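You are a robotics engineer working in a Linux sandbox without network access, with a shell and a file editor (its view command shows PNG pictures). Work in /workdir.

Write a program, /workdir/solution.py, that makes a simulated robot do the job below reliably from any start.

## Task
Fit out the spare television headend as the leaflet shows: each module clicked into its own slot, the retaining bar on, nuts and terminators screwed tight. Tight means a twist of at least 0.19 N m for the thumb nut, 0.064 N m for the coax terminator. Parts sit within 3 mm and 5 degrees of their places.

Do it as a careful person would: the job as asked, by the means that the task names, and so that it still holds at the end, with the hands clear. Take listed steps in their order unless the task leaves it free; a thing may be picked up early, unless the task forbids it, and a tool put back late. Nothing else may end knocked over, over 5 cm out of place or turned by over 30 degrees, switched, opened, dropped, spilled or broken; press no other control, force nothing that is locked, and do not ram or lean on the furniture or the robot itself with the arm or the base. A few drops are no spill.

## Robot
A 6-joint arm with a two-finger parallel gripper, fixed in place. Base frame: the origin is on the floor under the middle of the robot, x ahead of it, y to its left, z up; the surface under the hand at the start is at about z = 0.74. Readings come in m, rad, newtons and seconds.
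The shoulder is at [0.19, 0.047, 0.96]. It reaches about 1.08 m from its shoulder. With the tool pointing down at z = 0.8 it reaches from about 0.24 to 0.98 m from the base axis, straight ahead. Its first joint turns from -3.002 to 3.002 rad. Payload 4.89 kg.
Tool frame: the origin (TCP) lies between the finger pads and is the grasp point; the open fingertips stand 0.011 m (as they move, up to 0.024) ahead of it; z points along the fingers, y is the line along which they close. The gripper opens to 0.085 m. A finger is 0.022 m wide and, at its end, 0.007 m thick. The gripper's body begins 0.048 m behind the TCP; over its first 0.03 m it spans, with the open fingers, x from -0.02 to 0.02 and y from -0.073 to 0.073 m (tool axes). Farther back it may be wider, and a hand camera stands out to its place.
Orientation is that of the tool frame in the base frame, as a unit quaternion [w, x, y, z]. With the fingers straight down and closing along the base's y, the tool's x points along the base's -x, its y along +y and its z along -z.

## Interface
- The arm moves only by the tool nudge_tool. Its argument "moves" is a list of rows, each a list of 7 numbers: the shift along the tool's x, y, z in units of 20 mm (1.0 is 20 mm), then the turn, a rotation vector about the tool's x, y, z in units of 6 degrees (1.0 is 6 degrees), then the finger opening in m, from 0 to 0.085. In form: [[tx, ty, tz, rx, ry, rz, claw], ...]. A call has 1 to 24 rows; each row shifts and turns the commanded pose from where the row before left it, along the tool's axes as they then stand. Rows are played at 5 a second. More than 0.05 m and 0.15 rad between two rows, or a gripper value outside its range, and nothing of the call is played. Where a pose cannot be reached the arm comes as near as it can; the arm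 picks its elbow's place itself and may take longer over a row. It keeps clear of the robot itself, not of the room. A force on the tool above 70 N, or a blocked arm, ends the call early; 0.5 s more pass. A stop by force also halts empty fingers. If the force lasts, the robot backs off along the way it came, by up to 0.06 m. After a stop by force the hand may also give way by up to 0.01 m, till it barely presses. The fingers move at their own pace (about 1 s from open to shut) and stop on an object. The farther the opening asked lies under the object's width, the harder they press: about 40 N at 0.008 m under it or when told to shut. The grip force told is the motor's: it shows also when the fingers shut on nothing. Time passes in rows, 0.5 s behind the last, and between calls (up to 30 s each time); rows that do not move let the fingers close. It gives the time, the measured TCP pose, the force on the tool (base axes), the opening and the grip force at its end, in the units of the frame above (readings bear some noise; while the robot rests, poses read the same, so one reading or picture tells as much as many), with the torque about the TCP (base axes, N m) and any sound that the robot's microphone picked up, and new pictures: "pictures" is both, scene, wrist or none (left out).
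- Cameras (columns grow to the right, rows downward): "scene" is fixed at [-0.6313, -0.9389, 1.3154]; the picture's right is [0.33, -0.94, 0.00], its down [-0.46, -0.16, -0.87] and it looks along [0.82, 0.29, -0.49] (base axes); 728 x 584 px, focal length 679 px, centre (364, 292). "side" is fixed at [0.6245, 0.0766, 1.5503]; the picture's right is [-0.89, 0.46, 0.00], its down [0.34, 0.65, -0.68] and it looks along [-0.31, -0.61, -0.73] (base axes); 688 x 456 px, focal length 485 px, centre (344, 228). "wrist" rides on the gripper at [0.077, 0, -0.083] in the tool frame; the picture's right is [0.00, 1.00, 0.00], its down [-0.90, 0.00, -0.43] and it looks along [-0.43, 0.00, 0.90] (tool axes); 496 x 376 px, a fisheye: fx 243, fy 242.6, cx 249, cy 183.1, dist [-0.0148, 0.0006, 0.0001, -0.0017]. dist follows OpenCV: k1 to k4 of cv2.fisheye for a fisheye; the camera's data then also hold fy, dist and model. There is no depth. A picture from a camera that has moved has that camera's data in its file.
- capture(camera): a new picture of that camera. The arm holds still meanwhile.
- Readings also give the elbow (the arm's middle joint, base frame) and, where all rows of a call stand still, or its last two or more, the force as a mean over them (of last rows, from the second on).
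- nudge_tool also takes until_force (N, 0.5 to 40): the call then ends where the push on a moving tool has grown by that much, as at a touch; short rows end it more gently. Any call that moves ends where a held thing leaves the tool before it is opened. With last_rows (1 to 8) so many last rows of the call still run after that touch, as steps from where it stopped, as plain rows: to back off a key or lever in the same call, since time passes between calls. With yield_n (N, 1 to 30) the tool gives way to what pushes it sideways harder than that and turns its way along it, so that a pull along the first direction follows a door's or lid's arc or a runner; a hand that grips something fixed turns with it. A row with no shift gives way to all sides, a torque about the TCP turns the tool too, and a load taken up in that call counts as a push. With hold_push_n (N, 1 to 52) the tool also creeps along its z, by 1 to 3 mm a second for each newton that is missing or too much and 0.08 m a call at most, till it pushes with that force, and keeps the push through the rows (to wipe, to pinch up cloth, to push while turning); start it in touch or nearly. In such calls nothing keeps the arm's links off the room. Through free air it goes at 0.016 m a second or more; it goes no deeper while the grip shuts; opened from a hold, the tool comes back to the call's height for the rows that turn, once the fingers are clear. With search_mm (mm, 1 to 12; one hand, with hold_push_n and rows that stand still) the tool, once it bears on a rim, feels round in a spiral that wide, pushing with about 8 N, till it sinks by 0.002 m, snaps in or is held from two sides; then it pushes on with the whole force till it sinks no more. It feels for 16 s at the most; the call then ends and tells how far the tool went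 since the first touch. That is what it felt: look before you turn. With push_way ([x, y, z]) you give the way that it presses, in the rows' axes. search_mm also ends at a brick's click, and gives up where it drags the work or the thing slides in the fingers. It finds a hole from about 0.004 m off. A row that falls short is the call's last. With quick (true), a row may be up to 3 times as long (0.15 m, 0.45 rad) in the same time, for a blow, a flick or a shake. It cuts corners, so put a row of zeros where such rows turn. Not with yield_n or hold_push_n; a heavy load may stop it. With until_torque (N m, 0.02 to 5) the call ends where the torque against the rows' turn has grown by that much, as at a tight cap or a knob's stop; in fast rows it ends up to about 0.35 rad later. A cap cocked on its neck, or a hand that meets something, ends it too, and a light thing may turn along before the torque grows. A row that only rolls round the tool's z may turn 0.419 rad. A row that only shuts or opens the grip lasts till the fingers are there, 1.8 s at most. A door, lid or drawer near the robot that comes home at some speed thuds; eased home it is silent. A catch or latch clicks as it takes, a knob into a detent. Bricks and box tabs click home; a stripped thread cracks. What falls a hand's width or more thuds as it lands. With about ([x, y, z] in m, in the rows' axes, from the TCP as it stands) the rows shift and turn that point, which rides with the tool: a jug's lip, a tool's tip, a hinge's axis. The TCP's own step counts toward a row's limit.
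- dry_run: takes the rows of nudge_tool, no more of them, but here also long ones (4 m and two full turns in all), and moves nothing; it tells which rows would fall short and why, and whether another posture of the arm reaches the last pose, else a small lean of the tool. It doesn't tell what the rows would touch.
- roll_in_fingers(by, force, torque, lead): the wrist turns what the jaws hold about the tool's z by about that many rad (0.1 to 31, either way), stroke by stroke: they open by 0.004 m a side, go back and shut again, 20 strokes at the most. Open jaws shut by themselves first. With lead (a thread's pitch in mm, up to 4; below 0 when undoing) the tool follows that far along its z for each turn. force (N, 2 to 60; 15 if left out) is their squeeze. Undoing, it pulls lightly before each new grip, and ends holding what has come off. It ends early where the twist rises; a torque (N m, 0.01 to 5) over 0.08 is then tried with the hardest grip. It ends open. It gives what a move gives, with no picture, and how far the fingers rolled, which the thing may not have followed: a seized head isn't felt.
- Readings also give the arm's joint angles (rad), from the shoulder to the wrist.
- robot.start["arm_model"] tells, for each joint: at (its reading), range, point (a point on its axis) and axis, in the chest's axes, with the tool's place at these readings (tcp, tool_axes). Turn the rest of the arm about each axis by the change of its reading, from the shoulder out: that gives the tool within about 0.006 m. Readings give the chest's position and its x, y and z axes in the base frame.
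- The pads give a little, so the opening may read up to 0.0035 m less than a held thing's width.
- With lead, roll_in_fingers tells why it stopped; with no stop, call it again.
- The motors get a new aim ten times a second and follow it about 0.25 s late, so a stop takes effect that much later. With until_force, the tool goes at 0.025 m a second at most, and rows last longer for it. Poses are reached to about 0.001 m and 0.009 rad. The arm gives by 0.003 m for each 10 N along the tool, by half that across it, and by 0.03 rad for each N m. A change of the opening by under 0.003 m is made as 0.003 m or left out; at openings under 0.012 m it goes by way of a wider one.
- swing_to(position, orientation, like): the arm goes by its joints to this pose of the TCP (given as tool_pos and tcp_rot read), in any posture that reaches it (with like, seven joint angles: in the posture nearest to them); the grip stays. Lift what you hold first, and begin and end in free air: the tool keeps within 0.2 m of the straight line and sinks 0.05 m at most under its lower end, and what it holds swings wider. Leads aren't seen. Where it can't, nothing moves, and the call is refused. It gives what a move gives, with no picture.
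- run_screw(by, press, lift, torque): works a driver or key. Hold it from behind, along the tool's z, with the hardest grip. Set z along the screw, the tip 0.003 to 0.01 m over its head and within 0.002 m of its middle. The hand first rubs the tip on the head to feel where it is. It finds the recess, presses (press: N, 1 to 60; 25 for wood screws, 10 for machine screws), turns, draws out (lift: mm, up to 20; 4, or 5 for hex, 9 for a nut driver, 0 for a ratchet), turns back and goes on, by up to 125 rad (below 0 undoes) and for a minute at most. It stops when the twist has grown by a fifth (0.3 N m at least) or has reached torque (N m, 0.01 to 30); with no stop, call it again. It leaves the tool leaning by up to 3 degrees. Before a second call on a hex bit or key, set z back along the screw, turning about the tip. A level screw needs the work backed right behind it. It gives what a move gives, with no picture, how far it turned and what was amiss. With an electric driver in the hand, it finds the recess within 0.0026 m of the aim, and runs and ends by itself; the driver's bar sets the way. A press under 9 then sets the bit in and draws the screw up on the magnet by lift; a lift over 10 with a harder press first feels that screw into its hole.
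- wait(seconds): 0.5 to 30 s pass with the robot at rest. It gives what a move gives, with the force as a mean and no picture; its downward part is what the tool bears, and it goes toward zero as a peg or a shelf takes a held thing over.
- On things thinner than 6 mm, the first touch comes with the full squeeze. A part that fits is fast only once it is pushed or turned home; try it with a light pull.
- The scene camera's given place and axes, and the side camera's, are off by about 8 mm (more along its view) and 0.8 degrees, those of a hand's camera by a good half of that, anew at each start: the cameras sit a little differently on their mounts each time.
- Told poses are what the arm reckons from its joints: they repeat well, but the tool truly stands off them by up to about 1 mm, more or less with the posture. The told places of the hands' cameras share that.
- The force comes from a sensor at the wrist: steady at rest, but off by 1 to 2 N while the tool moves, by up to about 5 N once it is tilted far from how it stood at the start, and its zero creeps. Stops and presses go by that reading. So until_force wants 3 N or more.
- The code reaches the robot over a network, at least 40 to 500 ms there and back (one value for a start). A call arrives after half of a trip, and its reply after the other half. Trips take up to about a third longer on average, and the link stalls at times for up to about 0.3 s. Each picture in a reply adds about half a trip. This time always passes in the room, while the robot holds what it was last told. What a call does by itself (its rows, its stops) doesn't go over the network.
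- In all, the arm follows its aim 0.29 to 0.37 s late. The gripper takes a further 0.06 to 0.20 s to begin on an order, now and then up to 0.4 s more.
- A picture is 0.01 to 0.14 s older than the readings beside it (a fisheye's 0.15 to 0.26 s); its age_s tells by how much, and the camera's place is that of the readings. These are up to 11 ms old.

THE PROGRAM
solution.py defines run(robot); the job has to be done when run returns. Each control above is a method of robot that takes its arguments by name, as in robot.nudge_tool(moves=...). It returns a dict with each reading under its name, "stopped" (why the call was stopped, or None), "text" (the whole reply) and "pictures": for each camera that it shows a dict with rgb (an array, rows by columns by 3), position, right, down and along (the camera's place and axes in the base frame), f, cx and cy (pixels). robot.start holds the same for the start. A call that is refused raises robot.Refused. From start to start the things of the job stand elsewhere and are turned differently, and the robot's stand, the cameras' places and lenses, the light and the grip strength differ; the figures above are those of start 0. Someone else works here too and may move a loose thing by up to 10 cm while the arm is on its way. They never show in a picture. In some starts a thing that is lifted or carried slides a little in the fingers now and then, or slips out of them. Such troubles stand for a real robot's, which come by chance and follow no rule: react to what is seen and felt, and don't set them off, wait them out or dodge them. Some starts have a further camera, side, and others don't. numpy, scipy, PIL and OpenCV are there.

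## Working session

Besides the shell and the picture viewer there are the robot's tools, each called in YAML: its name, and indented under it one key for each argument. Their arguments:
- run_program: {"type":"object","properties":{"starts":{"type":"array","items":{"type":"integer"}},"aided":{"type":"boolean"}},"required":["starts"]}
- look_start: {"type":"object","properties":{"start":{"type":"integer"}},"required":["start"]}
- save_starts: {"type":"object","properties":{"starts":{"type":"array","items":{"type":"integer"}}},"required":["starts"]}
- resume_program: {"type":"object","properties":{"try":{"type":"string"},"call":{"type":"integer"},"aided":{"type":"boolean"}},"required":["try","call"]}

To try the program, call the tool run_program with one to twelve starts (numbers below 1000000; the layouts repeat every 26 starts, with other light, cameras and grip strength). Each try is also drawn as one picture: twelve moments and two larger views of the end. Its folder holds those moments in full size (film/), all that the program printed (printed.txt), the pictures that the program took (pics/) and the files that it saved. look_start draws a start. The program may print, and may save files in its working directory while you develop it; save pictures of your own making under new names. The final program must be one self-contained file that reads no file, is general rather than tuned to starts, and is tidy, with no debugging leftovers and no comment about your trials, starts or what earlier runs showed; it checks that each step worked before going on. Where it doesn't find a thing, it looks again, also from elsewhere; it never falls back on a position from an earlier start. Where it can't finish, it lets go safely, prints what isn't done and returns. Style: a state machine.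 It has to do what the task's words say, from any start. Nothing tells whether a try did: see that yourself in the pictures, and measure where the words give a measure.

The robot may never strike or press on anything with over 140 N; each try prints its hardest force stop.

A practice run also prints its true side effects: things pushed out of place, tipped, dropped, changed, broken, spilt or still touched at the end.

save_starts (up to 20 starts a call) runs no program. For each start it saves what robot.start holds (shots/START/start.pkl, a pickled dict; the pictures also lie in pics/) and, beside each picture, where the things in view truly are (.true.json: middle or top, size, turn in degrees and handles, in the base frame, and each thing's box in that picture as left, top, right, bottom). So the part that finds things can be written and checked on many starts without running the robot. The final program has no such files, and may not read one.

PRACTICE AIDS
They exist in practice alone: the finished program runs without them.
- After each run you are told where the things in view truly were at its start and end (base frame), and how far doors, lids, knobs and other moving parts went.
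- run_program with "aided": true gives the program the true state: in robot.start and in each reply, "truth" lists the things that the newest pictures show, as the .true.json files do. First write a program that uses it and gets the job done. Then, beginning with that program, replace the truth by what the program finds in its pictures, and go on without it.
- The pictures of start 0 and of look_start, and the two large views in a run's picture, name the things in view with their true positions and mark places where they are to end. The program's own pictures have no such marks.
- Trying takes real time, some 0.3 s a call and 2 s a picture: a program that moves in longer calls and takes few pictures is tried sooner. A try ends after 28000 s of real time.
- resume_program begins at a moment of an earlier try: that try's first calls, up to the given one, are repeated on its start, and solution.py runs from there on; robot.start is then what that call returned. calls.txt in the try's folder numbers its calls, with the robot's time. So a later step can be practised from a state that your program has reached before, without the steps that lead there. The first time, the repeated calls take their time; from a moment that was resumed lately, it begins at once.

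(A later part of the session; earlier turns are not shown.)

```bash
cd /workdir; wc -l src/*.py; ls dev runs; cat dev/cfg.json; cat dev/devsol.py; cat dev/n.sh
```

```text
   154 src/a_geom.py
   155 src/b_shape.py
    98 src/c_models.py
   106 src/d_space.py
   156 src/e_view.py
   102 src/f1_edges.py
   108 src/f2_kinds.py
   118 src/f3_search.py
   339 src/f4_scene.py
   168 src/g_arm.py
   129 src/h_plan.py
   437 src/i_job.py
    42 src/tracing.py
  2112 total
dev:
__pycache__
a.png
b.png
ba.py
basic.py
c3.py
cal.pkl
cfg.json
ch_par.pkl
col.pkl
col.py
data.py
devsol.py
easel.py
f0.png
f1.png
f10.png
f11.png
f16.png
f2.png
f22.png
f24.png
f4.png
f5.png
f7.png
f9.png
gt.pkl
gt.py
lay.py
m_ch.py
m_mod.py
m_scene_0.png
m_scene_18.png
m_scene_9.png
m_side_0.png
m_side_18.png
m_side_9.png
m_wrist_0.png
m_wrist_18.png
m_wrist_9.png
mont.py
n.sh
o1
o2
pos3.pkl
rec.py
show.py
survey.py
t1.py
t2.py
t3.py
t4.py
t5.py
t6.py
t7.py
t_bay.py
t_col.py
t_dbg.py
t_dbg2.py
t_find.py
t_kin.py
t_map.py
t_nut.py
t_plan.py
tile.py
truth.py
vis0.py
why.py

runs:
002_start1
004_start0
005_start3
005_start4
005_start5
005_start6
006_start3
007_start3
008_start3
009_start3
010_start3
011_start0
011_start1
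011_start10
011_start11
011_start16
011_start2
011_start22
011_start24
011_start4
011_start5
011_start7
011_start9
012_start10
012_start5
013_start10
013_start5
014_start1
014_start10
014_start2
014_start4
014_start5
014_start9
{"5":["power","orange","blue"],"10":["bar","nut"],"9":["filler","terminator"],"1":["bar","nut"],"2":["terminator"],"4":["power","filler","fan"]}
import sys, os, json
sys.path.insert(0, '/workdir/src')
import i_job
from i_job import *
def run(robot):
    only = json.load(open('/workdir/dev/cfg.json')).get(os.getcwd().split('start')[-1])
    class Partial(Job):
        def choose(self):
            self.part = next((p for p in self.scene.parts if not p.done and any(w in p.name for w in only)), None)
            self.last_seen, self.tries = None, 0
            if self.part is None: return self.finish
            return self.search if self.part.pose is None else self.inspect
    (Partial if only else Job)(robot).run()
#!/bin/bash
# n.sh run [pattern]: the notes without the free moves
grep -v '^   view' /workdir/runs/$1/notes.txt | grep -Ev "^   c[0-9]+ .* o[0-9.]+ *$" | cut -c1-${W:-230}
```

```bash
cd /workdir; cat src/i_job.py
```

```text
from g_arm import *  # BUILD-DROP

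# --------------------------------------------------------------------------------------------
# The job, as a state machine: each state is a method that returns the next one
# --------------------------------------------------------------------------------------------
PATIENCE = 5  # setbacks that are borne for one part
SQUEEZE = 0.010  # the fingers are asked to close by this much more than a part's width
SURVEY = [(-0.42, -0.18), (-0.42, 0.12), (-0.14, 0.15), (0.14, 0.15), (0.42, 0.12), (0.42, -0.18), (0.14, -0.2), (-0.14, -0.2)]
CLOSE_UPS = [(-0.1, (0.5, 0, -1), 0), (-0.08, (0, 0, -1), 90), (0, (0, 0.55, -1), 90),  # where along the chassis, which way, and the roll
             (0.12, (0, 0.3, -1), 90), (0.1, (-0.5, 0, -1), 180), (0.1, (0, -0.1, -1), -90)]
RETRIES = [(0, 0), (0, 0), (1.5, 0), (-1.5, 0), (0, 2), (0, -2), (3, 0), (-3, 0)]  # mm, along and across the chassis


class Job:
    def __init__(self, robot):
        self.robot = robot
        self.arm, self.scene = Arm(robot), Scene()
        self.pilot = Pilot(self.arm, self.scene)
        self.part = self.scene.chassis  # the thing in work
        self.views = []  # the newest views of it
        self.last_seen = None  # where to look for it first, once it is lost
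        self.move = None
        self.held = None  # its pose in the tool's frame, while it is in the fingers
        self.target = None  # the tool's pose that puts it in its place
        self.refuge = None  # the pose to which the hand backs off after a setback
        self.tries = 0

    def run(self):
        state = self.find_chassis
        while state is not None:
            trace_state(self, state)  # BUILD-DROP
            try:
                state = state()
            except (Setback, self.robot.Refused) as trouble:
                state = self.after(trouble)

    # ---- finding the things ----

    def find_chassis(self):
        scene, pilot, chassis = self.scene, self.pilot, self.scene.chassis
        floor = grid(shift(z=scene.table), 1.1, 1.1)
        floor = floor[:, floor[0, :, 0] > -0.4]
        views = [self.arm.look()]
        self.arm.camera.balance(views)
        chassis.pose = None
        bearing = np.arctan2(self.arm.tool[1, 3], self.arm.tool[0, 3])
        for turn in np.radians([0, 40, -40, 80, -80, 120, -120]):
            for cloud, odds in itertools.islice(patches_of_colour(chassis.kind, [Sighting(views[-1], "red frame")], floor, 0.06), 2):
                near = pilot.look_round(odds @ cloud, 0.4, 3)
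                fit = scene.find(chassis, near, floor)
                if fit.merit > 0.5:
                    chassis.pose, self.views = fit.pose, near
                    return self.survey
            views += pilot.look_at(apply(rot_z(bearing + turn), (0.65, 0, scene.table)), 0.5)
            self.arm.camera.balance(views)
        raise Setback("the chassis is not in sight")

    def look_over_table(self):
        scene = self.scene
        return [view for xy in SURVEY for view in self.pilot.look_at(apply(scene.chassis.pose, (*xy, 0)), 0.42)]

    def survey(self):
        scene, chassis = self.scene, self.scene.chassis
        views = self.views + self.look_over_table()
        self.arm.camera.balance(views)
        scene.square_up(views, mount_spread=(1, 1, 1, 0.2, 0.2, 0.2))
        if not scene.calibrate(views, 1):
            raise Setback("the chassis does not fit its pictures")
        scene.map_table(views)
        for x, way, roll in CLOSE_UPS:
            views += self.pilot.look_at(apply(chassis.pose, (x, 0, PLATE * MM)), 0.22, chassis.pose[:3, :3] @ way, yaw_of(chassis.pose) + roll * DEG)
        self.views = views
        return self.feel_height

    def feel_height(self):
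        """Touches the chassis's plate, since the pictures leave its height in doubt."""
        arm, scene = self.arm, self.scene
        over = scene.chassis.pose @ shift(0.135, 0.012, PLATE * MM + finger_reach(0) + 0.07)
        self.refuge = self.pilot.reach(*self.handiest([over @ rot_z(turn) @ DOWN for turn in (np.pi / 2, -np.pi / 2)]), opening=0.0)
        if not (arm.line(shift(z=-0.06) @ self.refuge, step=0.005, until_force=5) and arm.touch(shift(z=-0.082) @ self.refuge, 3)):
            raise Setback("its plate is not at the height that the pictures show")
        scene.table = arm.tool[2, 3] - finger_reach(0) - PLATE * MM
        arm.line(self.refuge)
        self.refuge = None
        if not scene.calibrate(self.views, 0.01):
            raise Setback("the chassis does not fit its pictures")
        return self.take_stock

    def take_stock(self):
        scene, views = self.scene, self.views
        for stand in (scene.card_stand, scene.module_stand):
            scene.seek(stand, views, scene.floor, 0.4)
        if scene.card_stand.pose is not None:
            above = self.pilot.look_round(scene.card_stand.centre + 0.05 * UP, 0.26, 3)
            scene.find_cards(above)
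            views = views + above
        for part in scene.parts:
            if part.pose is None:
                scene.seek(part, views, scene.floor)
        scene.map_clutter(views)
        return self.choose

    def choose(self):
        self.part = next((part for part in self.scene.parts if not part.done), None)
        self.last_seen, self.tries = None, 0
        if self.part is None:
            return self.review
        return self.search if self.part.pose is None else self.inspect

    def search(self):
        """Looks for the part where it was lost, and then all over the table."""
        scene, part = self.scene, self.part
        part.pose = None
        if self.last_seen is not None:
            spot = np.r_[self.last_seen[:2], scene.table]
            views = self.pilot.look_round(spot + 0.05 * UP, 0.28, 3)
            scene.refresh(spot, views, part)
            if scene.seek_near(part, views, spot):
                return self.inspect
        views = self.look_over_table()
        scene.refresh(None, views, part)
        if scene.seek(part, views, scene.floor) or scene.seek(part, views, scene.floor, tossed=True):
            return self.inspect
        self.last_seen = self.scene.seat(part)[:3, 3] if self.last_seen is None else self.last_seen + scene.rng.normal(size=3) * 0.1
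        raise Setback("it is not in sight")

    def inspect(self):
        """Measures the part from close by."""
        scene, part = self.scene, self.part
        self.last_seen = part.centre
        self.views = self.pilot.look_round(part.centre, max(0.18, 1.6 * part.shape.radius), 2, part)
        if not scene.follow(part, self.views):
            return self.search
        if np.linalg.norm(part.centre - self.last_seen) > 0.02:
            scene.refresh(self.last_seen, self.views, part)
            raise Setback("it is not where it was")
        if part.kind.round:
            axis = part.pose[:3, 2]
            for way in (-1, 1) * int(abs(axis[2]) < 0.7):
                self.views += self.pilot.look_at(part.centre, 0.17, way * axis - 0.9 * UP, subject=part)
            if not scene.orient(part, self.views):
                raise Setback("its ends are not in sight")
        scene.polish(part, self.views)
        return self.plan

    # ---- picking up and carrying ----

    def plan(self):
        part = self.part
        if self.scene.is_placed(part):
            return self.press if part.is_module else self.take_to_screw if part.thread else self.tick_off
        self.move = Planner(self.scene, self.arm.kin, part).from_rest()
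        if self.move is None:
            raise Setback("the hand cannot get at it")
        return self.approach

    def approach(self):
        """Goes to the part and makes sure that it is still there."""
        part, move = self.part, self.move
        self.pilot.reach(move.tool @ shift(z=-STAND_OFF), opening=move.grasp.gape)
        held, view = inv(move.tool) @ part.pose, self.arm.look()
        if not self.scene.confirm(part, view):
            raise Setback("it is not where it was")
        self.scene.polish(part, [*self.views, view])
        self.move = move._replace(tool=part.pose @ inv(held))
        return self.grasp

    def grasp(self):
        arm, move = self.arm, self.move
        self.refuge = arm.aim
        arm.line(move.tool @ shift(z=-0.045))
        if not arm.line(move.tool, step=0.004, until_force=6, still=2):
            raise Setback("the fingers met something")
        miss = inv(arm.tool) @ move.tool
        arm.grip(move.grasp.width - SQUEEZE)
        if not -4.5 * MM < arm.opening - move.grasp.width < 2.5 * MM:
            arm.grip(move.grasp.gape)
            raise Setback("the fingers did not close on it")
        self.hold(pose(miss[:3, 3] * PINCHED[:3], rotvec_of(miss) * PINCHED[3:]) @ inv(move.tool) @ self.part.pose)
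        return self.lift

    def hold(self, held):
        self.held, self.part.pose = held, None
        self.arm.held_width, self.pilot.load = self.arm.opening, load_of(self.part, held)

    def forget_load(self):
        self.held = self.arm.held_width = self.pilot.load = None

    def release(self):
        """Opens the fingers and draws them back."""
        arm = self.arm
        self.part.pose = arm.tool @ self.held
        self.forget_load()
        arm.grip(self.move.grasp.gape)
        self.refuge = arm.aim @ shift(z=-STAND_OFF)
        if not arm.line(self.refuge, step=0.008):
            raise Setback("the hand was stopped on leaving it")
        self.refuge = None

    def lift(self):
        arm, start = self.arm, self.arm.aim
        self.refuge = None
        if not arm.line(shift(z=self.move.lift) @ start, step=0.005, until_force=15):
            arm.touch(start, 5)
            self.release()
            raise Setback("it is caught on something")
        return self.carry

    def goal(self):
        return self.scene.chassis.pose @ self.move.target if self.move.to_seat else self.move.target

    def carry(self):
        """Takes the part over its place, and measures it in the fingers."""
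        arm, part, move = self.arm, self.part, self.move
        over = shift(z=part.hover if move.to_seat else LIFT) @ self.goal() @ inv(self.held)
        if move.to_seat and over[2, 2] > -0.95:  # a leaning hand's load hides what is under it
            back = -unit(over[:3, 0] * (1, 1, 0))
            if self.pilot.travel((shift(*(far * back + 0.02 * UP)) @ over for far in (0.13, 0.09)), pictures="wrist") is not None:
                if self.sight_chassis(arm.look()) is None:
                    return self.find_chassis_again
        self.refuge = self.pilot.reach(over, pictures="wrist")
        view = arm.look()
        self.hold(self.scene.in_fingers(part, view, self.held))
        if not move.to_seat:
            self.target = move.target @ inv(self.held)
            return self.put_down
        chassis = self.sight_chassis(view)
        if chassis is None:
            return self.find_chassis_again
        along, across = RETRIES[self.tries % len(RETRIES)]
        self.target = chassis @ shift(along * MM, across * MM) @ move.target @ inv(self.held)
        self.tries += 1
        return self.insert if part.is_module else self.start_thread if part.thread else self.lay_bar

    def sight_chassis(self, view):
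        return self.scene.sight_chassis(view, [(self.part.shape, view.tool @ self.held)])

    def find_chassis_again(self):
        scene, chassis = self.scene, self.scene.chassis
        self.refuge = None
        views = self.pilot.look_round(chassis.centre, 0.33, 3)
        if scene.follow(chassis, views):
            scene.square_up(views)
            scene.polish(chassis, views)
            scene.put_chassis(chassis.pose)
        raise Setback("the chassis is not where it was")

    def plan_again(self):
        """Finds a way on for the part in the fingers; after many tries it is put down to be taken anew."""
        set_down = self.tries > 0 and self.tries % 4 == 0 or self.part.setbacks % 5 == 0
        self.move = Planner(self.scene, self.arm.kin, self.part).from_hand(self.move.grasp, self.held, set_down) or self.move
        return self.carry

    def height(self):
        """How far the held part stands over its target."""
        return (self.arm.tool @ self.held)[2, 3] - (self.target @ self.held)[2, 3]

    def lower(self, height, force):
        """Goes down until the part is this far over its target. Tells whether it got there untouched."""
        return self.arm.line(shift(z=height) @ self.target, step=0.004, until_force=force, still=2)

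    def put_down(self):
        if self.lower(0.006, 4):
            self.arm.touch(shift(z=-0.012) @ self.target, 3)
        self.release()
        self.part.moves += 1
        if self.part.moves % 3 == 0:
            raise Setback("it has been taken anew many times")
        return self.inspect

    # ---- modules ----

    def insert(self):
        """Eases the module into the mouth of its slot, and pushes it down its guides as far as the fingers have room."""
        arm, space = self.arm, self.pilot.space()
        depth = next((h for h in (0.002, 0.007) if space.room(shift(z=h) @ self.target, arm.opening) > 0), LET_GO)
        arm.line(shift(z=self.part.hover) @ self.target)
        arm.heard = ""
        if self.lower(0.082, 6) and not arm.touch(shift(z=0.062) @ self.target, 7):
            self.lower(depth, 20)
        if self.height() > 0.025:
            raise Setback("it did not go into its slot")
        rise = self.height()
        self.release()
        self.part.pose = shift(z=rise) @ self.scene.seat(self.part)
        return self.press

    def press(self):
        """Pushes a module home with the tips of the shut fingers."""
        arm, part, seat = self.arm, self.part, self.scene.seat(self.part)
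        home = seat @ shift(0, HANDLE_Y * MM, HANDLE_TOP * MM + finger_reach(0))
        rise = part.pose[2, 3] - seat[2, 3] + 0.015
        self.refuge = self.pilot.reach(*self.handiest([home @ shift(z=rise) @ rot_z(k * np.pi / 2) @ DOWN for k in range(4)]), opening=0.0)
        for force in (25, 38):
            if arm.line(shift(z=-rise - 0.022) @ self.refuge, step=0.003, until_force=force, still=2):
                raise Setback("it is not in its slot")
            height = arm.tool[2, 3] - home[2, 3]
            note(f"  press {height * 1e3:.1f} {arm.heard}")  # BUILD-DROP
            arm.line(self.refuge)
            if "snap" in arm.heard and height < 2 * MM:
                return self.tick_off
        if height > 0.8 * MM:
            raise Setback("it did not click home")
        return self.tick_off

    def handiest(self, goals):
        """Those of the goals that the arm can take, the nearest first."""
        solved = [(self.arm.kin.solve(T), T) for T in goals]
        return [T for _, T in sorted(((np.abs(q - self.arm.q).max(), T) for q, T in solved if q is not None), key=lambda pair: pair[0])]

    # ---- the bar ----

    def feel_for_hole(self):
        down = self.arm.tool[:3, :3].T @ -UP
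        self.arm.play([], still=6, hold_push_n=8, search_mm=4, push_way=down.tolist())

    def lay_bar(self):
        arm = self.arm
        arm.line(shift(z=self.part.hover) @ self.target)
        for _ in range(3):
            arm.touch(shift(z=-0.004) @ self.target, 4)
            if self.height() < 0.004:
                self.release()
                return self.inspect
            self.feel_for_hole()
            self.target = shift(z=-self.height()) @ arm.tool
        raise Setback("it did not go over the studs")

    # ---- nuts and terminators ----

    def start_thread(self):
        """Sets the cap on its stud or port."""
        arm, part = self.arm, self.part
        length = part.thread.top * MM - part.seat[2, 3]
        arm.line(shift(z=part.hover) @ self.target)
        if not arm.touch(self.target, 3):
            raise Setback("it met no thread")
        if self.height() > length - 1.5 * MM:
            self.feel_for_hole()
        note(f"  on thread {self.height() * 1e3:.1f} of {length * 1e3:.1f}")  # BUILD-DROP
        if self.height() > length - 1 * MM or np.linalg.norm((arm.tool - self.target)[:2, 3]) > 5 * MM:
            raise Setback("it did not find its thread")
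        return self.screw

    def take_to_screw(self):
        """Takes hold of a cap that sits on its thread already."""
        arm, part, grasp = self.arm, self.part, self.part.kind.grasps[0]
        seat = self.scene.seat(part)
        there = shift(*(part.centre - apply(seat, part.shape.centre))) @ seat
        over = self.handiest([shift(z=0.03) @ there @ turn @ grasp.tool for turn in part.kind.turns])
        self.refuge = self.pilot.reach(*over, opening=grasp.gape)
        self.move = Move(grasp, None, 0, part.seat, True)
        if not arm.line(shift(z=-0.03) @ self.refuge, step=0.004, until_force=6, still=2):
            raise Setback("the fingers met something")
        self.held = inv(arm.tool) @ there
        self.target = seat @ inv(self.held)
        return self.screw

    def screw(self):
        arm, part, held, target = self.arm, self.part, self.held, self.target
        axis = (arm.tool @ held)[:2, 3]
        self.forget_load()
        part.pose = self.scene.seat(part)
        self.refuge = shift(z=0.04) @ arm.tool
        for _ in range(7):
            arm.roll(part.thread)
            height = arm.tool[2, 3] - target[2, 3]
            note(f"  screw {height * 1e3:.1f} off {((arm.tool[:2, 3] - axis) * 1e3).round(1)}")  # BUILD-DROP
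            if arm.stopped or height < -0.006:
                break
            arm.line(frame((*axis, arm.tool[2, 3]), arm.tool[:3, 1], -UP), still=2)
        tight = "rose to the torque" in arm.stopped
        arm.grip(self.move.grasp.gape)
        arm.line(shift(z=0.04) @ arm.tool, step=0.008)
        self.refuge = None
        if not tight or height > 0.003:
            raise Setback("it did not come tight")
        return self.tick_off

    # ---- the end of a step, and of the job ----

    def tick_off(self):
        self.part.done, self.part.pose, self.refuge = True, self.scene.seat(self.part), None
        return self.choose

    def review(self):
        """Looks at the finished headend from above, with the hand well clear of it."""
        scene = self.scene
        views = self.pilot.look_round(scene.chassis.centre + 0.04 * UP, 0.28, 3)
        for part in scene.parts:
            fit = scene.refine(part, [part.pose], [scene.sighting(part, view) for view in views], (2, 2, 2, 1, 1, 1))
            trace_fit("review", part, fit, views, scene)  # BUILD-DROP
        return self.finish

    def finish(self):
        left = [part.name for part in self.scene.parts if not part.done]
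        print("Not done: " + ", ".join(left) if left else "The headend is fitted out.")
        return None

    # ---- setbacks ----

    def after(self, trouble):
        part = self.part
        print(f"{part.name}: {trouble}")
        note(f"!! {part.name}: {trouble}")  # BUILD-DROP
        part.setbacks += 1
        if isinstance(trouble, Dropped):
            self.last_seen = apply(self.arm.tool @ self.held, part.shape.centre)
            self.forget_load()
            self.arm.claw = min(self.move.grasp.gape, 0.085)
        return self.back_off if part.setbacks < PATIENCE + 3 else self.finish

    def back_off(self):
        refuge, self.refuge = self.refuge, None
        self.arm.line(shift(z=0.02) @ self.arm.aim if refuge is None else refuge, step=0.008, until_force=25)
        if self.part.setbacks >= PATIENCE:
            return self.give_up
        if self.part is self.scene.chassis:
            return self.find_chassis
        if self.held is not None:
            return self.plan_again
        return self.search if self.part.pose is None else self.inspect

    def give_up(self):
        """Puts down what the hand holds, and leaves the hand clear."""
        if self.held is not None:
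            self.move = Planner(self.scene, self.arm.kin, self.part).from_hand(self.move.grasp, self.held, True) or self.move
            self.target = self.goal() @ inv(self.held)
            self.pilot.reach(shift(z=LIFT) @ self.target)
            self.arm.touch(shift(z=-0.012) @ self.target, 3)
            self.release()
        self.pilot.travel(shift(z=rise) @ self.arm.aim for rise in (0.15, 0.08, 0.04))
        return self.finish


def run(robot):
    Job(robot).run()
```

```bash
cd /workdir; cat src/a_geom.py src/b_shape.py src/c_models.py
```

```text
import collections
import copy
import functools
import itertools

import cv2
import numpy as np
from scipy.spatial import ConvexHull
from scipy.spatial.transform import Rotation

# --------------------------------------------------------------------------------------------
# Poses are 4 x 4 matrices; lengths are in metres and angles in radians.
# --------------------------------------------------------------------------------------------
MM = 1e-3
DEG = np.pi / 180
UP = np.array([0.0, 0.0, 1.0])


def pose(xyz=(0, 0, 0), rotvec=(0, 0, 0)):
    T = np.eye(4)
    T[:3, :3] = cv2.Rodrigues(np.array(rotvec, float))[0]
    T[:3, 3] = xyz
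    return T


def shift(x=0.0, y=0.0, z=0.0):
    return pose((x, y, z))


def rot_x(a):
    return pose(rotvec=(a, 0, 0))


def rot_y(a):
    return pose(rotvec=(0, a, 0))


def rot_z(a):
    return pose(rotvec=(0, 0, a))


def inv(T):
    out = np.eye(4)
    out[:3, :3] = T[:3, :3].T
    out[:3, 3] = -T[:3, :3].T @ T[:3, 3]
    return out


def apply(T, points):
    return np.asarray(points, float) @ T[:3, :3].T + T[:3, 3]


def unit(v):
    v = np.asarray(v, float)
    return v / np.maximum(np.linalg.norm(v, axis=-1, keepdims=True), 1e-12)


def ramp(x, zero, one):
    return np.clip((x - zero) / (one - zero), 0, 1)


def wrap(a):
    return (a + np.pi) % (2 * np.pi) - np.pi


def rotvec_of(T):
    return Rotation.from_matrix(T[:3, :3]).as_rotvec()


def yaw_of(T):
    return np.arctan2(T[1, 0], T[0, 0])


def gap(A, B):
    """Distance and angle between two poses."""
    return np.linalg.norm(A[:3, 3] - B[:3, 3]), np.linalg.norm(rotvec_of(inv(A) @ B))


def blend(A, B, s):
    T = A @ pose(rotvec=s * rotvec_of(inv(A) @ B))
    T[:3, 3] = (1 - s) * A[:3, 3] + s * B[:3, 3]
    return T


def frame(origin, y_axis, z_axis):
    T = np.eye(4)
    T[:3, 2] = unit(z_axis)
    T[:3, 0] = unit(np.cross(y_axis, z_axis))
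    T[:3, 1] = np.cross(T[:3, 2], T[:3, 0])
    T[:3, 3] = origin
    return T


DOWN = rot_y(np.pi)


class Kinematics:
    """Closed-form model of the arm, in the elbow-up, wrist-down posture."""

    def __init__(self, start):
        model = start["arm_model"]
        points = np.array(model["point"]) + start["chest position"]
        tcp = np.array(model["tcp"]) + start["chest position"]
        side = np.array(model["axis"][1])
        tool_z = np.array(model["axis"][6])

        def in_plane(v):
            return np.linalg.norm(v - side * (v @ side))

        self.base = points[0]
        self.upper = in_plane(points[3] - points[1])
        self.fore = in_plane(points[4] - points[3])
        self.offset = (points[5] - points[0]) @ side
        self.wrist = -(tcp - points[5]) @ np.array(model["axis"][5])
        self.hand = (tcp - points[5]) @ tool_z
        self.limits = np.delete(np.array(model["range"]), 2, axis=0)

    def links(self, q):
        """Frames of the shoulder, the elbow, the wrist's first joint and the tool."""
        shoulder = shift(*self.base) @ rot_z(q[0]) @ rot_y(q[1])
        elbow = shoulder @ shift(z=self.upper) @ rot_y(q[2])
        wrist = elbow @ shift(z=self.fore) @ rot_y(-q[3])
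        tool = (wrist @ shift(self.wrist, self.offset) @ rot_x(np.pi / 2 - q[4]) @ DOWN
                @ rot_z(q[5]) @ shift(z=self.hand))
        return shoulder, elbow, wrist, tool

    def forward(self, q):
        return self.links(q)[3]

    def solve(self, T):
        """Joint angles for a tool pose, or None where the arm cannot take it."""
        z = T[:3, 2]
        centre = T[:3, 3] - self.hand * z - self.base
        radius = np.hypot(centre[0], centre[1])
        if radius < self.offset + 0.08:
            return None
        q0 = wrap(np.arctan2(centre[1], centre[0]) - np.arcsin(self.offset / radius))
        out = np.array([np.cos(q0), np.sin(q0), 0.0])
        side = np.array([-out[1], out[0], 0.0])
        q4 = np.arccos(np.clip(z @ side, -1, 1))
        pitch = np.arctan2(-z @ out, -z[2])
        ahead = np.cos(pitch) * out - np.sin(pitch) * UP
        q5 = np.arctan2(T[:3, 1] @ ahead, -T[:3, 0] @ ahead)
        joint = centre - self.wrist * ahead
        r, h = joint @ out, joint[2]
        cos_elbow = (r * r + h * h - self.upper ** 2 - self.fore ** 2) / (2 * self.upper * self.fore)
        if abs(cos_elbow) > 1:
            return None
        q2 = np.arccos(cos_elbow)
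        q1 = np.arctan2(r, h) - np.arctan2(self.fore * np.sin(q2), self.upper + self.fore * cos_elbow)
        q = np.array([q0, q1, q2, q1 + q2 - pitch, q4, q5])
        margin = np.array([0.05, 0.05, 0.15, 0.05, 0.05, 0.06])
        inside = np.all(q > self.limits[:, 0] + margin) and np.all(q < self.limits[:, 1] - margin)
        return q if inside and 0.4 < q4 < np.pi - 0.4 else None
from a_geom import *  # BUILD-DROP


# --------------------------------------------------------------------------------------------
# Shapes: unions of upright prisms, for drawing outlines and for keeping clear
# --------------------------------------------------------------------------------------------
class Prism:
    """A convex polygon (counter-clockwise) drawn out along z, with edges rounded by `bevel`."""

    def __init__(self, corners, z0, z1, bevel=0.0, smooth=False, at=np.eye(4)):
        corners = np.array(corners, float)
        n = len(corners)
        along = unit(np.roll(corners, -1, axis=0) - corners)
        sides = np.column_stack([along[:, 1], -along[:, 0], np.zeros(n)])
        before = np.roll(sides, 1, axis=0)
        inset = (sides + before) / (1 + np.sum(sides * before, axis=1, keepdims=True))
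        low = np.column_stack([corners, np.full(n, z0 + bevel)]) - bevel * inset
        high = low + UP * (z1 - z0 - 2 * bevel)
        ups = np.tile(UP, (n, 1))
        R = at[:3, :3]
        self.starts = apply(at, np.vstack([low, high, low]))
        self.ends = apply(at, np.vstack([np.roll(low, -1, axis=0), np.roll(high, -1, axis=0), high]))
        self.faces = np.stack([np.vstack([sides, sides, sides]), np.vstack([-ups, ups, before])], 1) @ R.T
        self.bevel = np.full(3 * n, bevel)
        self.smooth = np.repeat([False, False, smooth], n)
        self.normals = np.vstack([sides, UP, -UP]) @ R.T
        depths = np.r_[np.sum(sides[:, :2] * corners, axis=1), z1, -z0]
        self.depths = depths + self.normals @ at[:3, 3]
        self.corners = apply(at, np.column_stack([np.tile(corners, (2, 1)), np.repeat([z0, z1], n)]))
        least, most = np.r_[corners.min(axis=0), z0], np.r_[corners.max(axis=0), z1]
        self.middle, self.half = at @ shift(*(least + most) / 2), (most - least) / 2
        self.rounding = self.half[:2].min() if smooth else 0.0

    def distance(self, points):
        """Signed distance of points from the prism; too small rather than too large near edges."""
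        return (points @ self.normals.T - self.depths).max(axis=-1)

    def entry(self, eye, points, grow):
        """The share of the way from the eye to each point that is free of the prism, grown by `grow`."""
        rate = (points - eye) @ self.normals.T
        rate[np.abs(rate) < 1e-12] = 1e-12
        t = (self.depths + grow - self.normals @ eye) / rate
        enter = np.where(rate < 0, t, 0).max(axis=1)
        return np.where(enter < np.where(rate > 0, t, 1).min(axis=1), np.minimum(enter, 1), 1)


def box(x, y, z, bevel=0.0, at=np.eye(4)):
    """A box from ranges in mm; a single number is a width about zero."""
    (x0, x1), (y0, y1), (z0, z1) = [MM * np.array((-r / 2, r / 2) if np.isscalar(r) else r) for r in (x, y, z)]
    return Prism([(x0, y0), (x1, y0), (x1, y1), (x0, y1)], z0, z1, bevel * MM, at=at)


def cylinder(diameter, z, xy=(0, 0), bevel=0.0, sides=20, at=np.eye(4)):
    """An upright cylinder, in mm."""
    a = np.arange(sides) * 2 * np.pi / sides
    corners = np.column_stack([np.cos(a), np.sin(a)]) * diameter / (1 + np.cos(np.pi / sides)) + xy
    return Prism(corners * MM, z[0] * MM, z[1] * MM, bevel * MM, smooth=True, at=at)


class Shape:
    def __init__(self, *prisms):
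        self.prisms = prisms
        for name in ("starts", "ends", "faces", "bevel", "smooth", "corners"):
            setattr(self, name, np.concatenate([getattr(p, name) for p in prisms]))
        self.owner = np.concatenate([np.full(len(p.bevel), i) for i, p in enumerate(prisms)])
        self.low, self.high = self.corners.min(axis=0), self.corners.max(axis=0)
        self.centre = (self.low + self.high) / 2
        self.bounds = np.array(list(itertools.product(*zip(self.low, self.high))))
        self.radius = np.linalg.norm(self.corners - self.centre, axis=1).max()

    def distance(self, points):
        return np.min([p.distance(points) for p in self.prisms], axis=0)

    def facets(self, count):
        """Points spread evenly over the surface, and their normals, each as long as its share of the area."""
        hulls = [ConvexHull(prism.corners) for prism in self.prisms]
        a, b, c = np.vstack([hull.points[hull.simplices] for hull in hulls]).transpose(1, 0, 2)
        normals = np.vstack([hull.equations[:, :3] for hull in hulls])
        area = np.cumsum(np.linalg.norm(np.cross(b - a, c - a), axis=1) / 2)
        i = np.searchsorted(area, (np.arange(count) + 0.5) / count * area[-1])
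        uv = (0.3 + np.arange(count)[:, None] * (0.754878, 0.569840)) % 1
        uv = np.where(uv.sum(axis=1, keepdims=True) > 1, 1 - uv, uv)
        points = a[i] + uv[:, :1] * (b - a)[i] + uv[:, 1:] * (c - a)[i]
        outside = self.distance(points + 0.1 * MM * normals[i]) > 0
        return points[outside], normals[i][outside] * area[-1] / count

    def patches(self):
        """Corners of convex pieces, short enough for a fisheye to draw them nearly straight."""
        patches = []
        for prism in self.prisms:
            local = apply(inv(prism.middle), prism.corners)
            cuts = [np.linspace(-h, h, int(h / 0.03) + 2) for h in prism.half]
            for cell in itertools.product(*[zip(c, c[1:]) for c in cuts]):
                patches.append(apply(prism.middle, np.clip(local, *np.transpose(cell))))
        return patches

    def surface(self, spacing):
        """Points spread over the corners, the edges and the faces."""
        edge, fraction = self.stations(spacing)
        points = [self.corners, self.starts[edge] + fraction[:, None] * (self.ends - self.starts)[edge]]
        for prism in self.prisms:
            low, high = np.split(prism.corners, 2)
            for corner, side, up in zip(low, np.roll(low, -1, axis=0) - low, high - low):
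                a, b = [np.linspace(0, 1, int(np.linalg.norm(v) / spacing / 1.5) + 2)[1:-1] for v in (side, up)]
                points.append((corner + a[:, None, None] * side + b[:, None] * up).reshape(-1, 3))
        points = np.vstack(points)
        cells = np.round(points[len(self.corners):] / spacing).astype(int)
        return np.vstack([self.corners, points[len(self.corners) + np.unique(cells, axis=0, return_index=True)[1]]])

    def stations(self, spacing):
        """Edge numbers and fractions of points spread along the edges."""
        length = np.linalg.norm(self.ends - self.starts, axis=1)
        count = np.maximum(1, np.round(length / spacing)).astype(int)
        edge = np.repeat(np.arange(len(count)), count)
        first = np.repeat(np.cumsum(count) - count, count)
        return edge, (np.arange(len(edge)) - first + 0.5) / count[edge]

    def creases(self, count):
        """Points spread along the edges, a step along the edge from each, the faces beside it, and its smoothness."""
        length = np.linalg.norm(self.ends - self.starts, axis=1)
        spacing = length.sum() / count
        edge, fraction = self.stations(spacing)
        along, faces = (self.ends - self.starts)[edge], self.faces[edge]
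        points = self.starts[edge] + fraction[:, None] * along + self.bevel[edge, None] * unit(faces.sum(axis=1))
        across = (faces[:, 0] - faces[:, 1]) * 0.3 * MM
        free = np.minimum(self.distance(points + across), self.distance(points - across)) > -0.05 * MM
        steps = along / np.bincount(edge)[edge, None]
        return points[free], steps[free], faces[free], (self.smooth | (self.bevel > 1.2 * MM))[edge][free]

    def edge_points(self, eye, edge, fraction):
        """Points on the edges as the eye sees them, their tangents and outward ways, and the faces in view."""
        along = self.ends[edge] - self.starts[edge]
        points = self.starts[edge] + fraction[:, None] * along
        faces = self.faces[edge]
        ray = unit(eye - points)
        front = np.sum(np.einsum("nij,nj->ni", faces, ray) > 0, axis=1)
        middle = unit(faces.sum(axis=1))
        outward = unit(np.cross(along, ray))
        outward *= np.where(np.sum(outward * middle, axis=1) < 0, -1, 1)[:, None]
        points += self.bevel[edge, None] * np.where(front[:, None] == 1, outward, middle)
        return points, unit(along), outward, front

    def outline(self, eye, spacing):
        """The stations that the eye sees, on rims and on sharp creases."""
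        edge, fraction = self.stations(spacing)
        points, _, _, front = self.edge_points(eye, edge, fraction)
        keep = (front == 1) | ((front == 2) & ~self.smooth[edge] & (self.bevel[edge] < 1.2 * MM))
        edge, fraction, points = edge[keep], fraction[keep], points[keep]
        across = (self.faces[edge, 0] - self.faces[edge, 1]) * 0.3 * MM
        keep = np.ones(len(edge), bool)
        for i, prism in enumerate(self.prisms):
            joined = np.minimum(prism.distance(points + across), prism.distance(points - across)) < 0
            keep &= (self.owner[edge] == i) | ~(joined | (prism.entry(eye, points, -0.1 * MM) < 1))
        return edge[keep], fraction[keep]
from b_shape import *  # BUILD-DROP

# --------------------------------------------------------------------------------------------
# The hand, and the things of the job (sizes in mm)
# --------------------------------------------------------------------------------------------
ALONG_X = frame((0, 0, 0), (0, 0, 1), (1, 0, 0))  # a prism's profile in y and z, drawn out along x


def slab(profile, x):
    x0, x1 = (-x / 2, x / 2) if np.isscalar(x) else x
    profile = np.array(profile, float)
    order = cv2.convexHull(profile.astype(np.float32), returnPoints=False).ravel()
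    return Prism(profile[order] * MM, x0 * MM, x1 * MM, at=ALONG_X)


def finger_reach(opening):
    """How far the fingertips stand ahead of the TCP."""
    swing = 37.6 - (85 - opening / MM) / 2
    return (11 + 0.94 * (np.sqrt(57.15 ** 2 - swing ** 2) - 43)) * MM


class Hand:
    """The gripper at one opening: its fingers' shape, and balls that cover it with a safety margin."""

    def __init__(self, opening):
        inner, tip = opening / MM / 2, finger_reach(opening) / MM
        joint = np.array([inner + 7.8, tip - 44.6])
        turn = np.arctan2(37.6, 43) - np.arctan2(joint[0] - 12.7, joint[1] + 76.6)
        knuckle = joint + (17.8, -6.2)
        crank = np.array([30.6, -83.1]) + 31.7 * np.array([np.cos(turn - 0.12), np.sin(turn - 0.12)])

        def link(a, b, radius):
            along = radius * unit(np.subtract(b, a))
            across = np.array([-along[1], along[0]])
            return [end + way * along * k + side * across * (1.4 - k)
                    for end, way in ((a, -1), (b, 1)) for side in (-1, 1) for k in (0.4, 1)]

        pad = [(inner, tip), (inner + 7.2, tip), (inner + 7.8, tip - 37.5), (inner, tip - 37.5)]
        back = [(inner + 7, tip - 3), (inner + 11, tip - 5), (inner + 14.5, tip - 42), (inner + 2, tip - 42)]
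        pieces = [(pad, 22, 1.0), (back, 15, 1.5), (link(joint, knuckle, 6.5), 27, 2.5), (link(knuckle, crank, 7), 27, 3),
                  (link(joint, (12.7, -76.6), 6.5), 39, 2.5), (link(crank, (30.6, -83.1), 7), 27, 3)]
        prisms, balls = [], []
        for profile, width, margin in pieces:
            for side in (-1, 1):
                prisms.append(slab(np.array(profile) * (side, 1), width))
                points = Shape(prisms[-1]).surface((5 if margin < 2 else 11) * MM)
                balls.append(np.column_stack([points, np.full(len(points), margin * MM)]))
        self.pads = len(balls[0]) + len(balls[1])
        self.shape = Shape(*prisms, box(40, 50, (-90, -50)), box(66, 84, (-130, -72)))
        body = [(x, y, -60, 12) for x in (-11, 0, 11) for y in (-15, 0, 15)]
        body += [(x, y, z, 20) for x in (-16, 16) for y in (-24, 0, 24) for z in (-86, -102)]
        body += [(0, 0, z, 46) for z in range(-122, -240, -20)]
        body += [(-42, y, z, 21) for y in (-18, 0, 18) for z in (-101, -116)]
        body += [(x, y, z, r) for y in (-12, 12) for x, z, r in ((81, -99, 22), (88, -112, 20), (55, -122, 16))]
        self.balls = np.vstack(balls + [np.array(body) * MM])

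    @staticmethod
    @functools.lru_cache(maxsize=None)
    def in_mm(opening):
        return Hand(opening * MM)

    @staticmethod
    def at(opening):
        return Hand.in_mm(int(np.clip(round(opening / MM), 0, 85)))


PLATE = 91  # top of the chassis over the table
STUDS, STUD_Y, STUD_TOP, WASHER_TOP = (-175.2, 124.2), -44, 118.5, 95.4
PORT_X, PORTS, PORT_TOP = 166.4, (-16, 26), 104
HANDLE_Y, HANDLE_TOP, FLANGE, BODY = 12.5, 27, 2.5, 72
POCKETS, IN_POCKET = list(itertools.product((-69, -23, 23, 69), (-55, 55))), 85.5
BAR_HEIGHT, NUT_HEIGHT, TERMINATOR_HEIGHT = 14, 17, 20


def chassis_shape():
    """The chassis stands on the origin, its ports toward +x and its studs along the front, at -y."""
    prisms = [box(380, 104, (PLATE - 2, PLATE)), box(380, 76.5, (3, PLATE - 1.5)), box(382, 102, (0, 3))]
    for x in STUDS:
        prisms += [cylinder(5.5, (WASHER_TOP, STUD_TOP), (x, STUD_Y), sides=12),
                   cylinder(15, (WASHER_TOP - 1, WASHER_TOP), (x, STUD_Y), sides=12)]
    for y in PORTS:
        prisms += [cylinder(9, (PLATE + 2.5, PORT_TOP), (PORT_X, y), sides=12),
                   cylinder(14, (PLATE, PLATE + 2.5), sides=6, at=shift(PORT_X * MM, y * MM) @ rot_z(np.pi / 2))]
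    return Shape(*prisms)


def module_shape(thick, plug=True):
    """A module hangs from the origin, which lies on the underside of its flange; its handle is toward +y."""
    half = BODY / 2
    profile = [(side * y, z) for side in (-1, 1) for y, z in ((half, 0), (half, 3 - BODY), (half - 3, -BODY))]
    prisms = [slab(profile, thick), box(thick + 3, (-48, 44), (0, FLANGE)),
              box(12, (HANDLE_Y - 18, HANDLE_Y + 18), (0.5, HANDLE_TOP), bevel=2.5)]
    return Shape(*prisms, *[box(4, (-3, 27), (-BODY - 8, -BODY))] * plug)


def easel_shape():
    """The leaflet leans back from the origin, toward +y, over its foot."""
    return Shape(box(420, (0, 1), (0, 297), at=rot_x(-28 * DEG)), box(420, (2, 190), (0, 1)))
```

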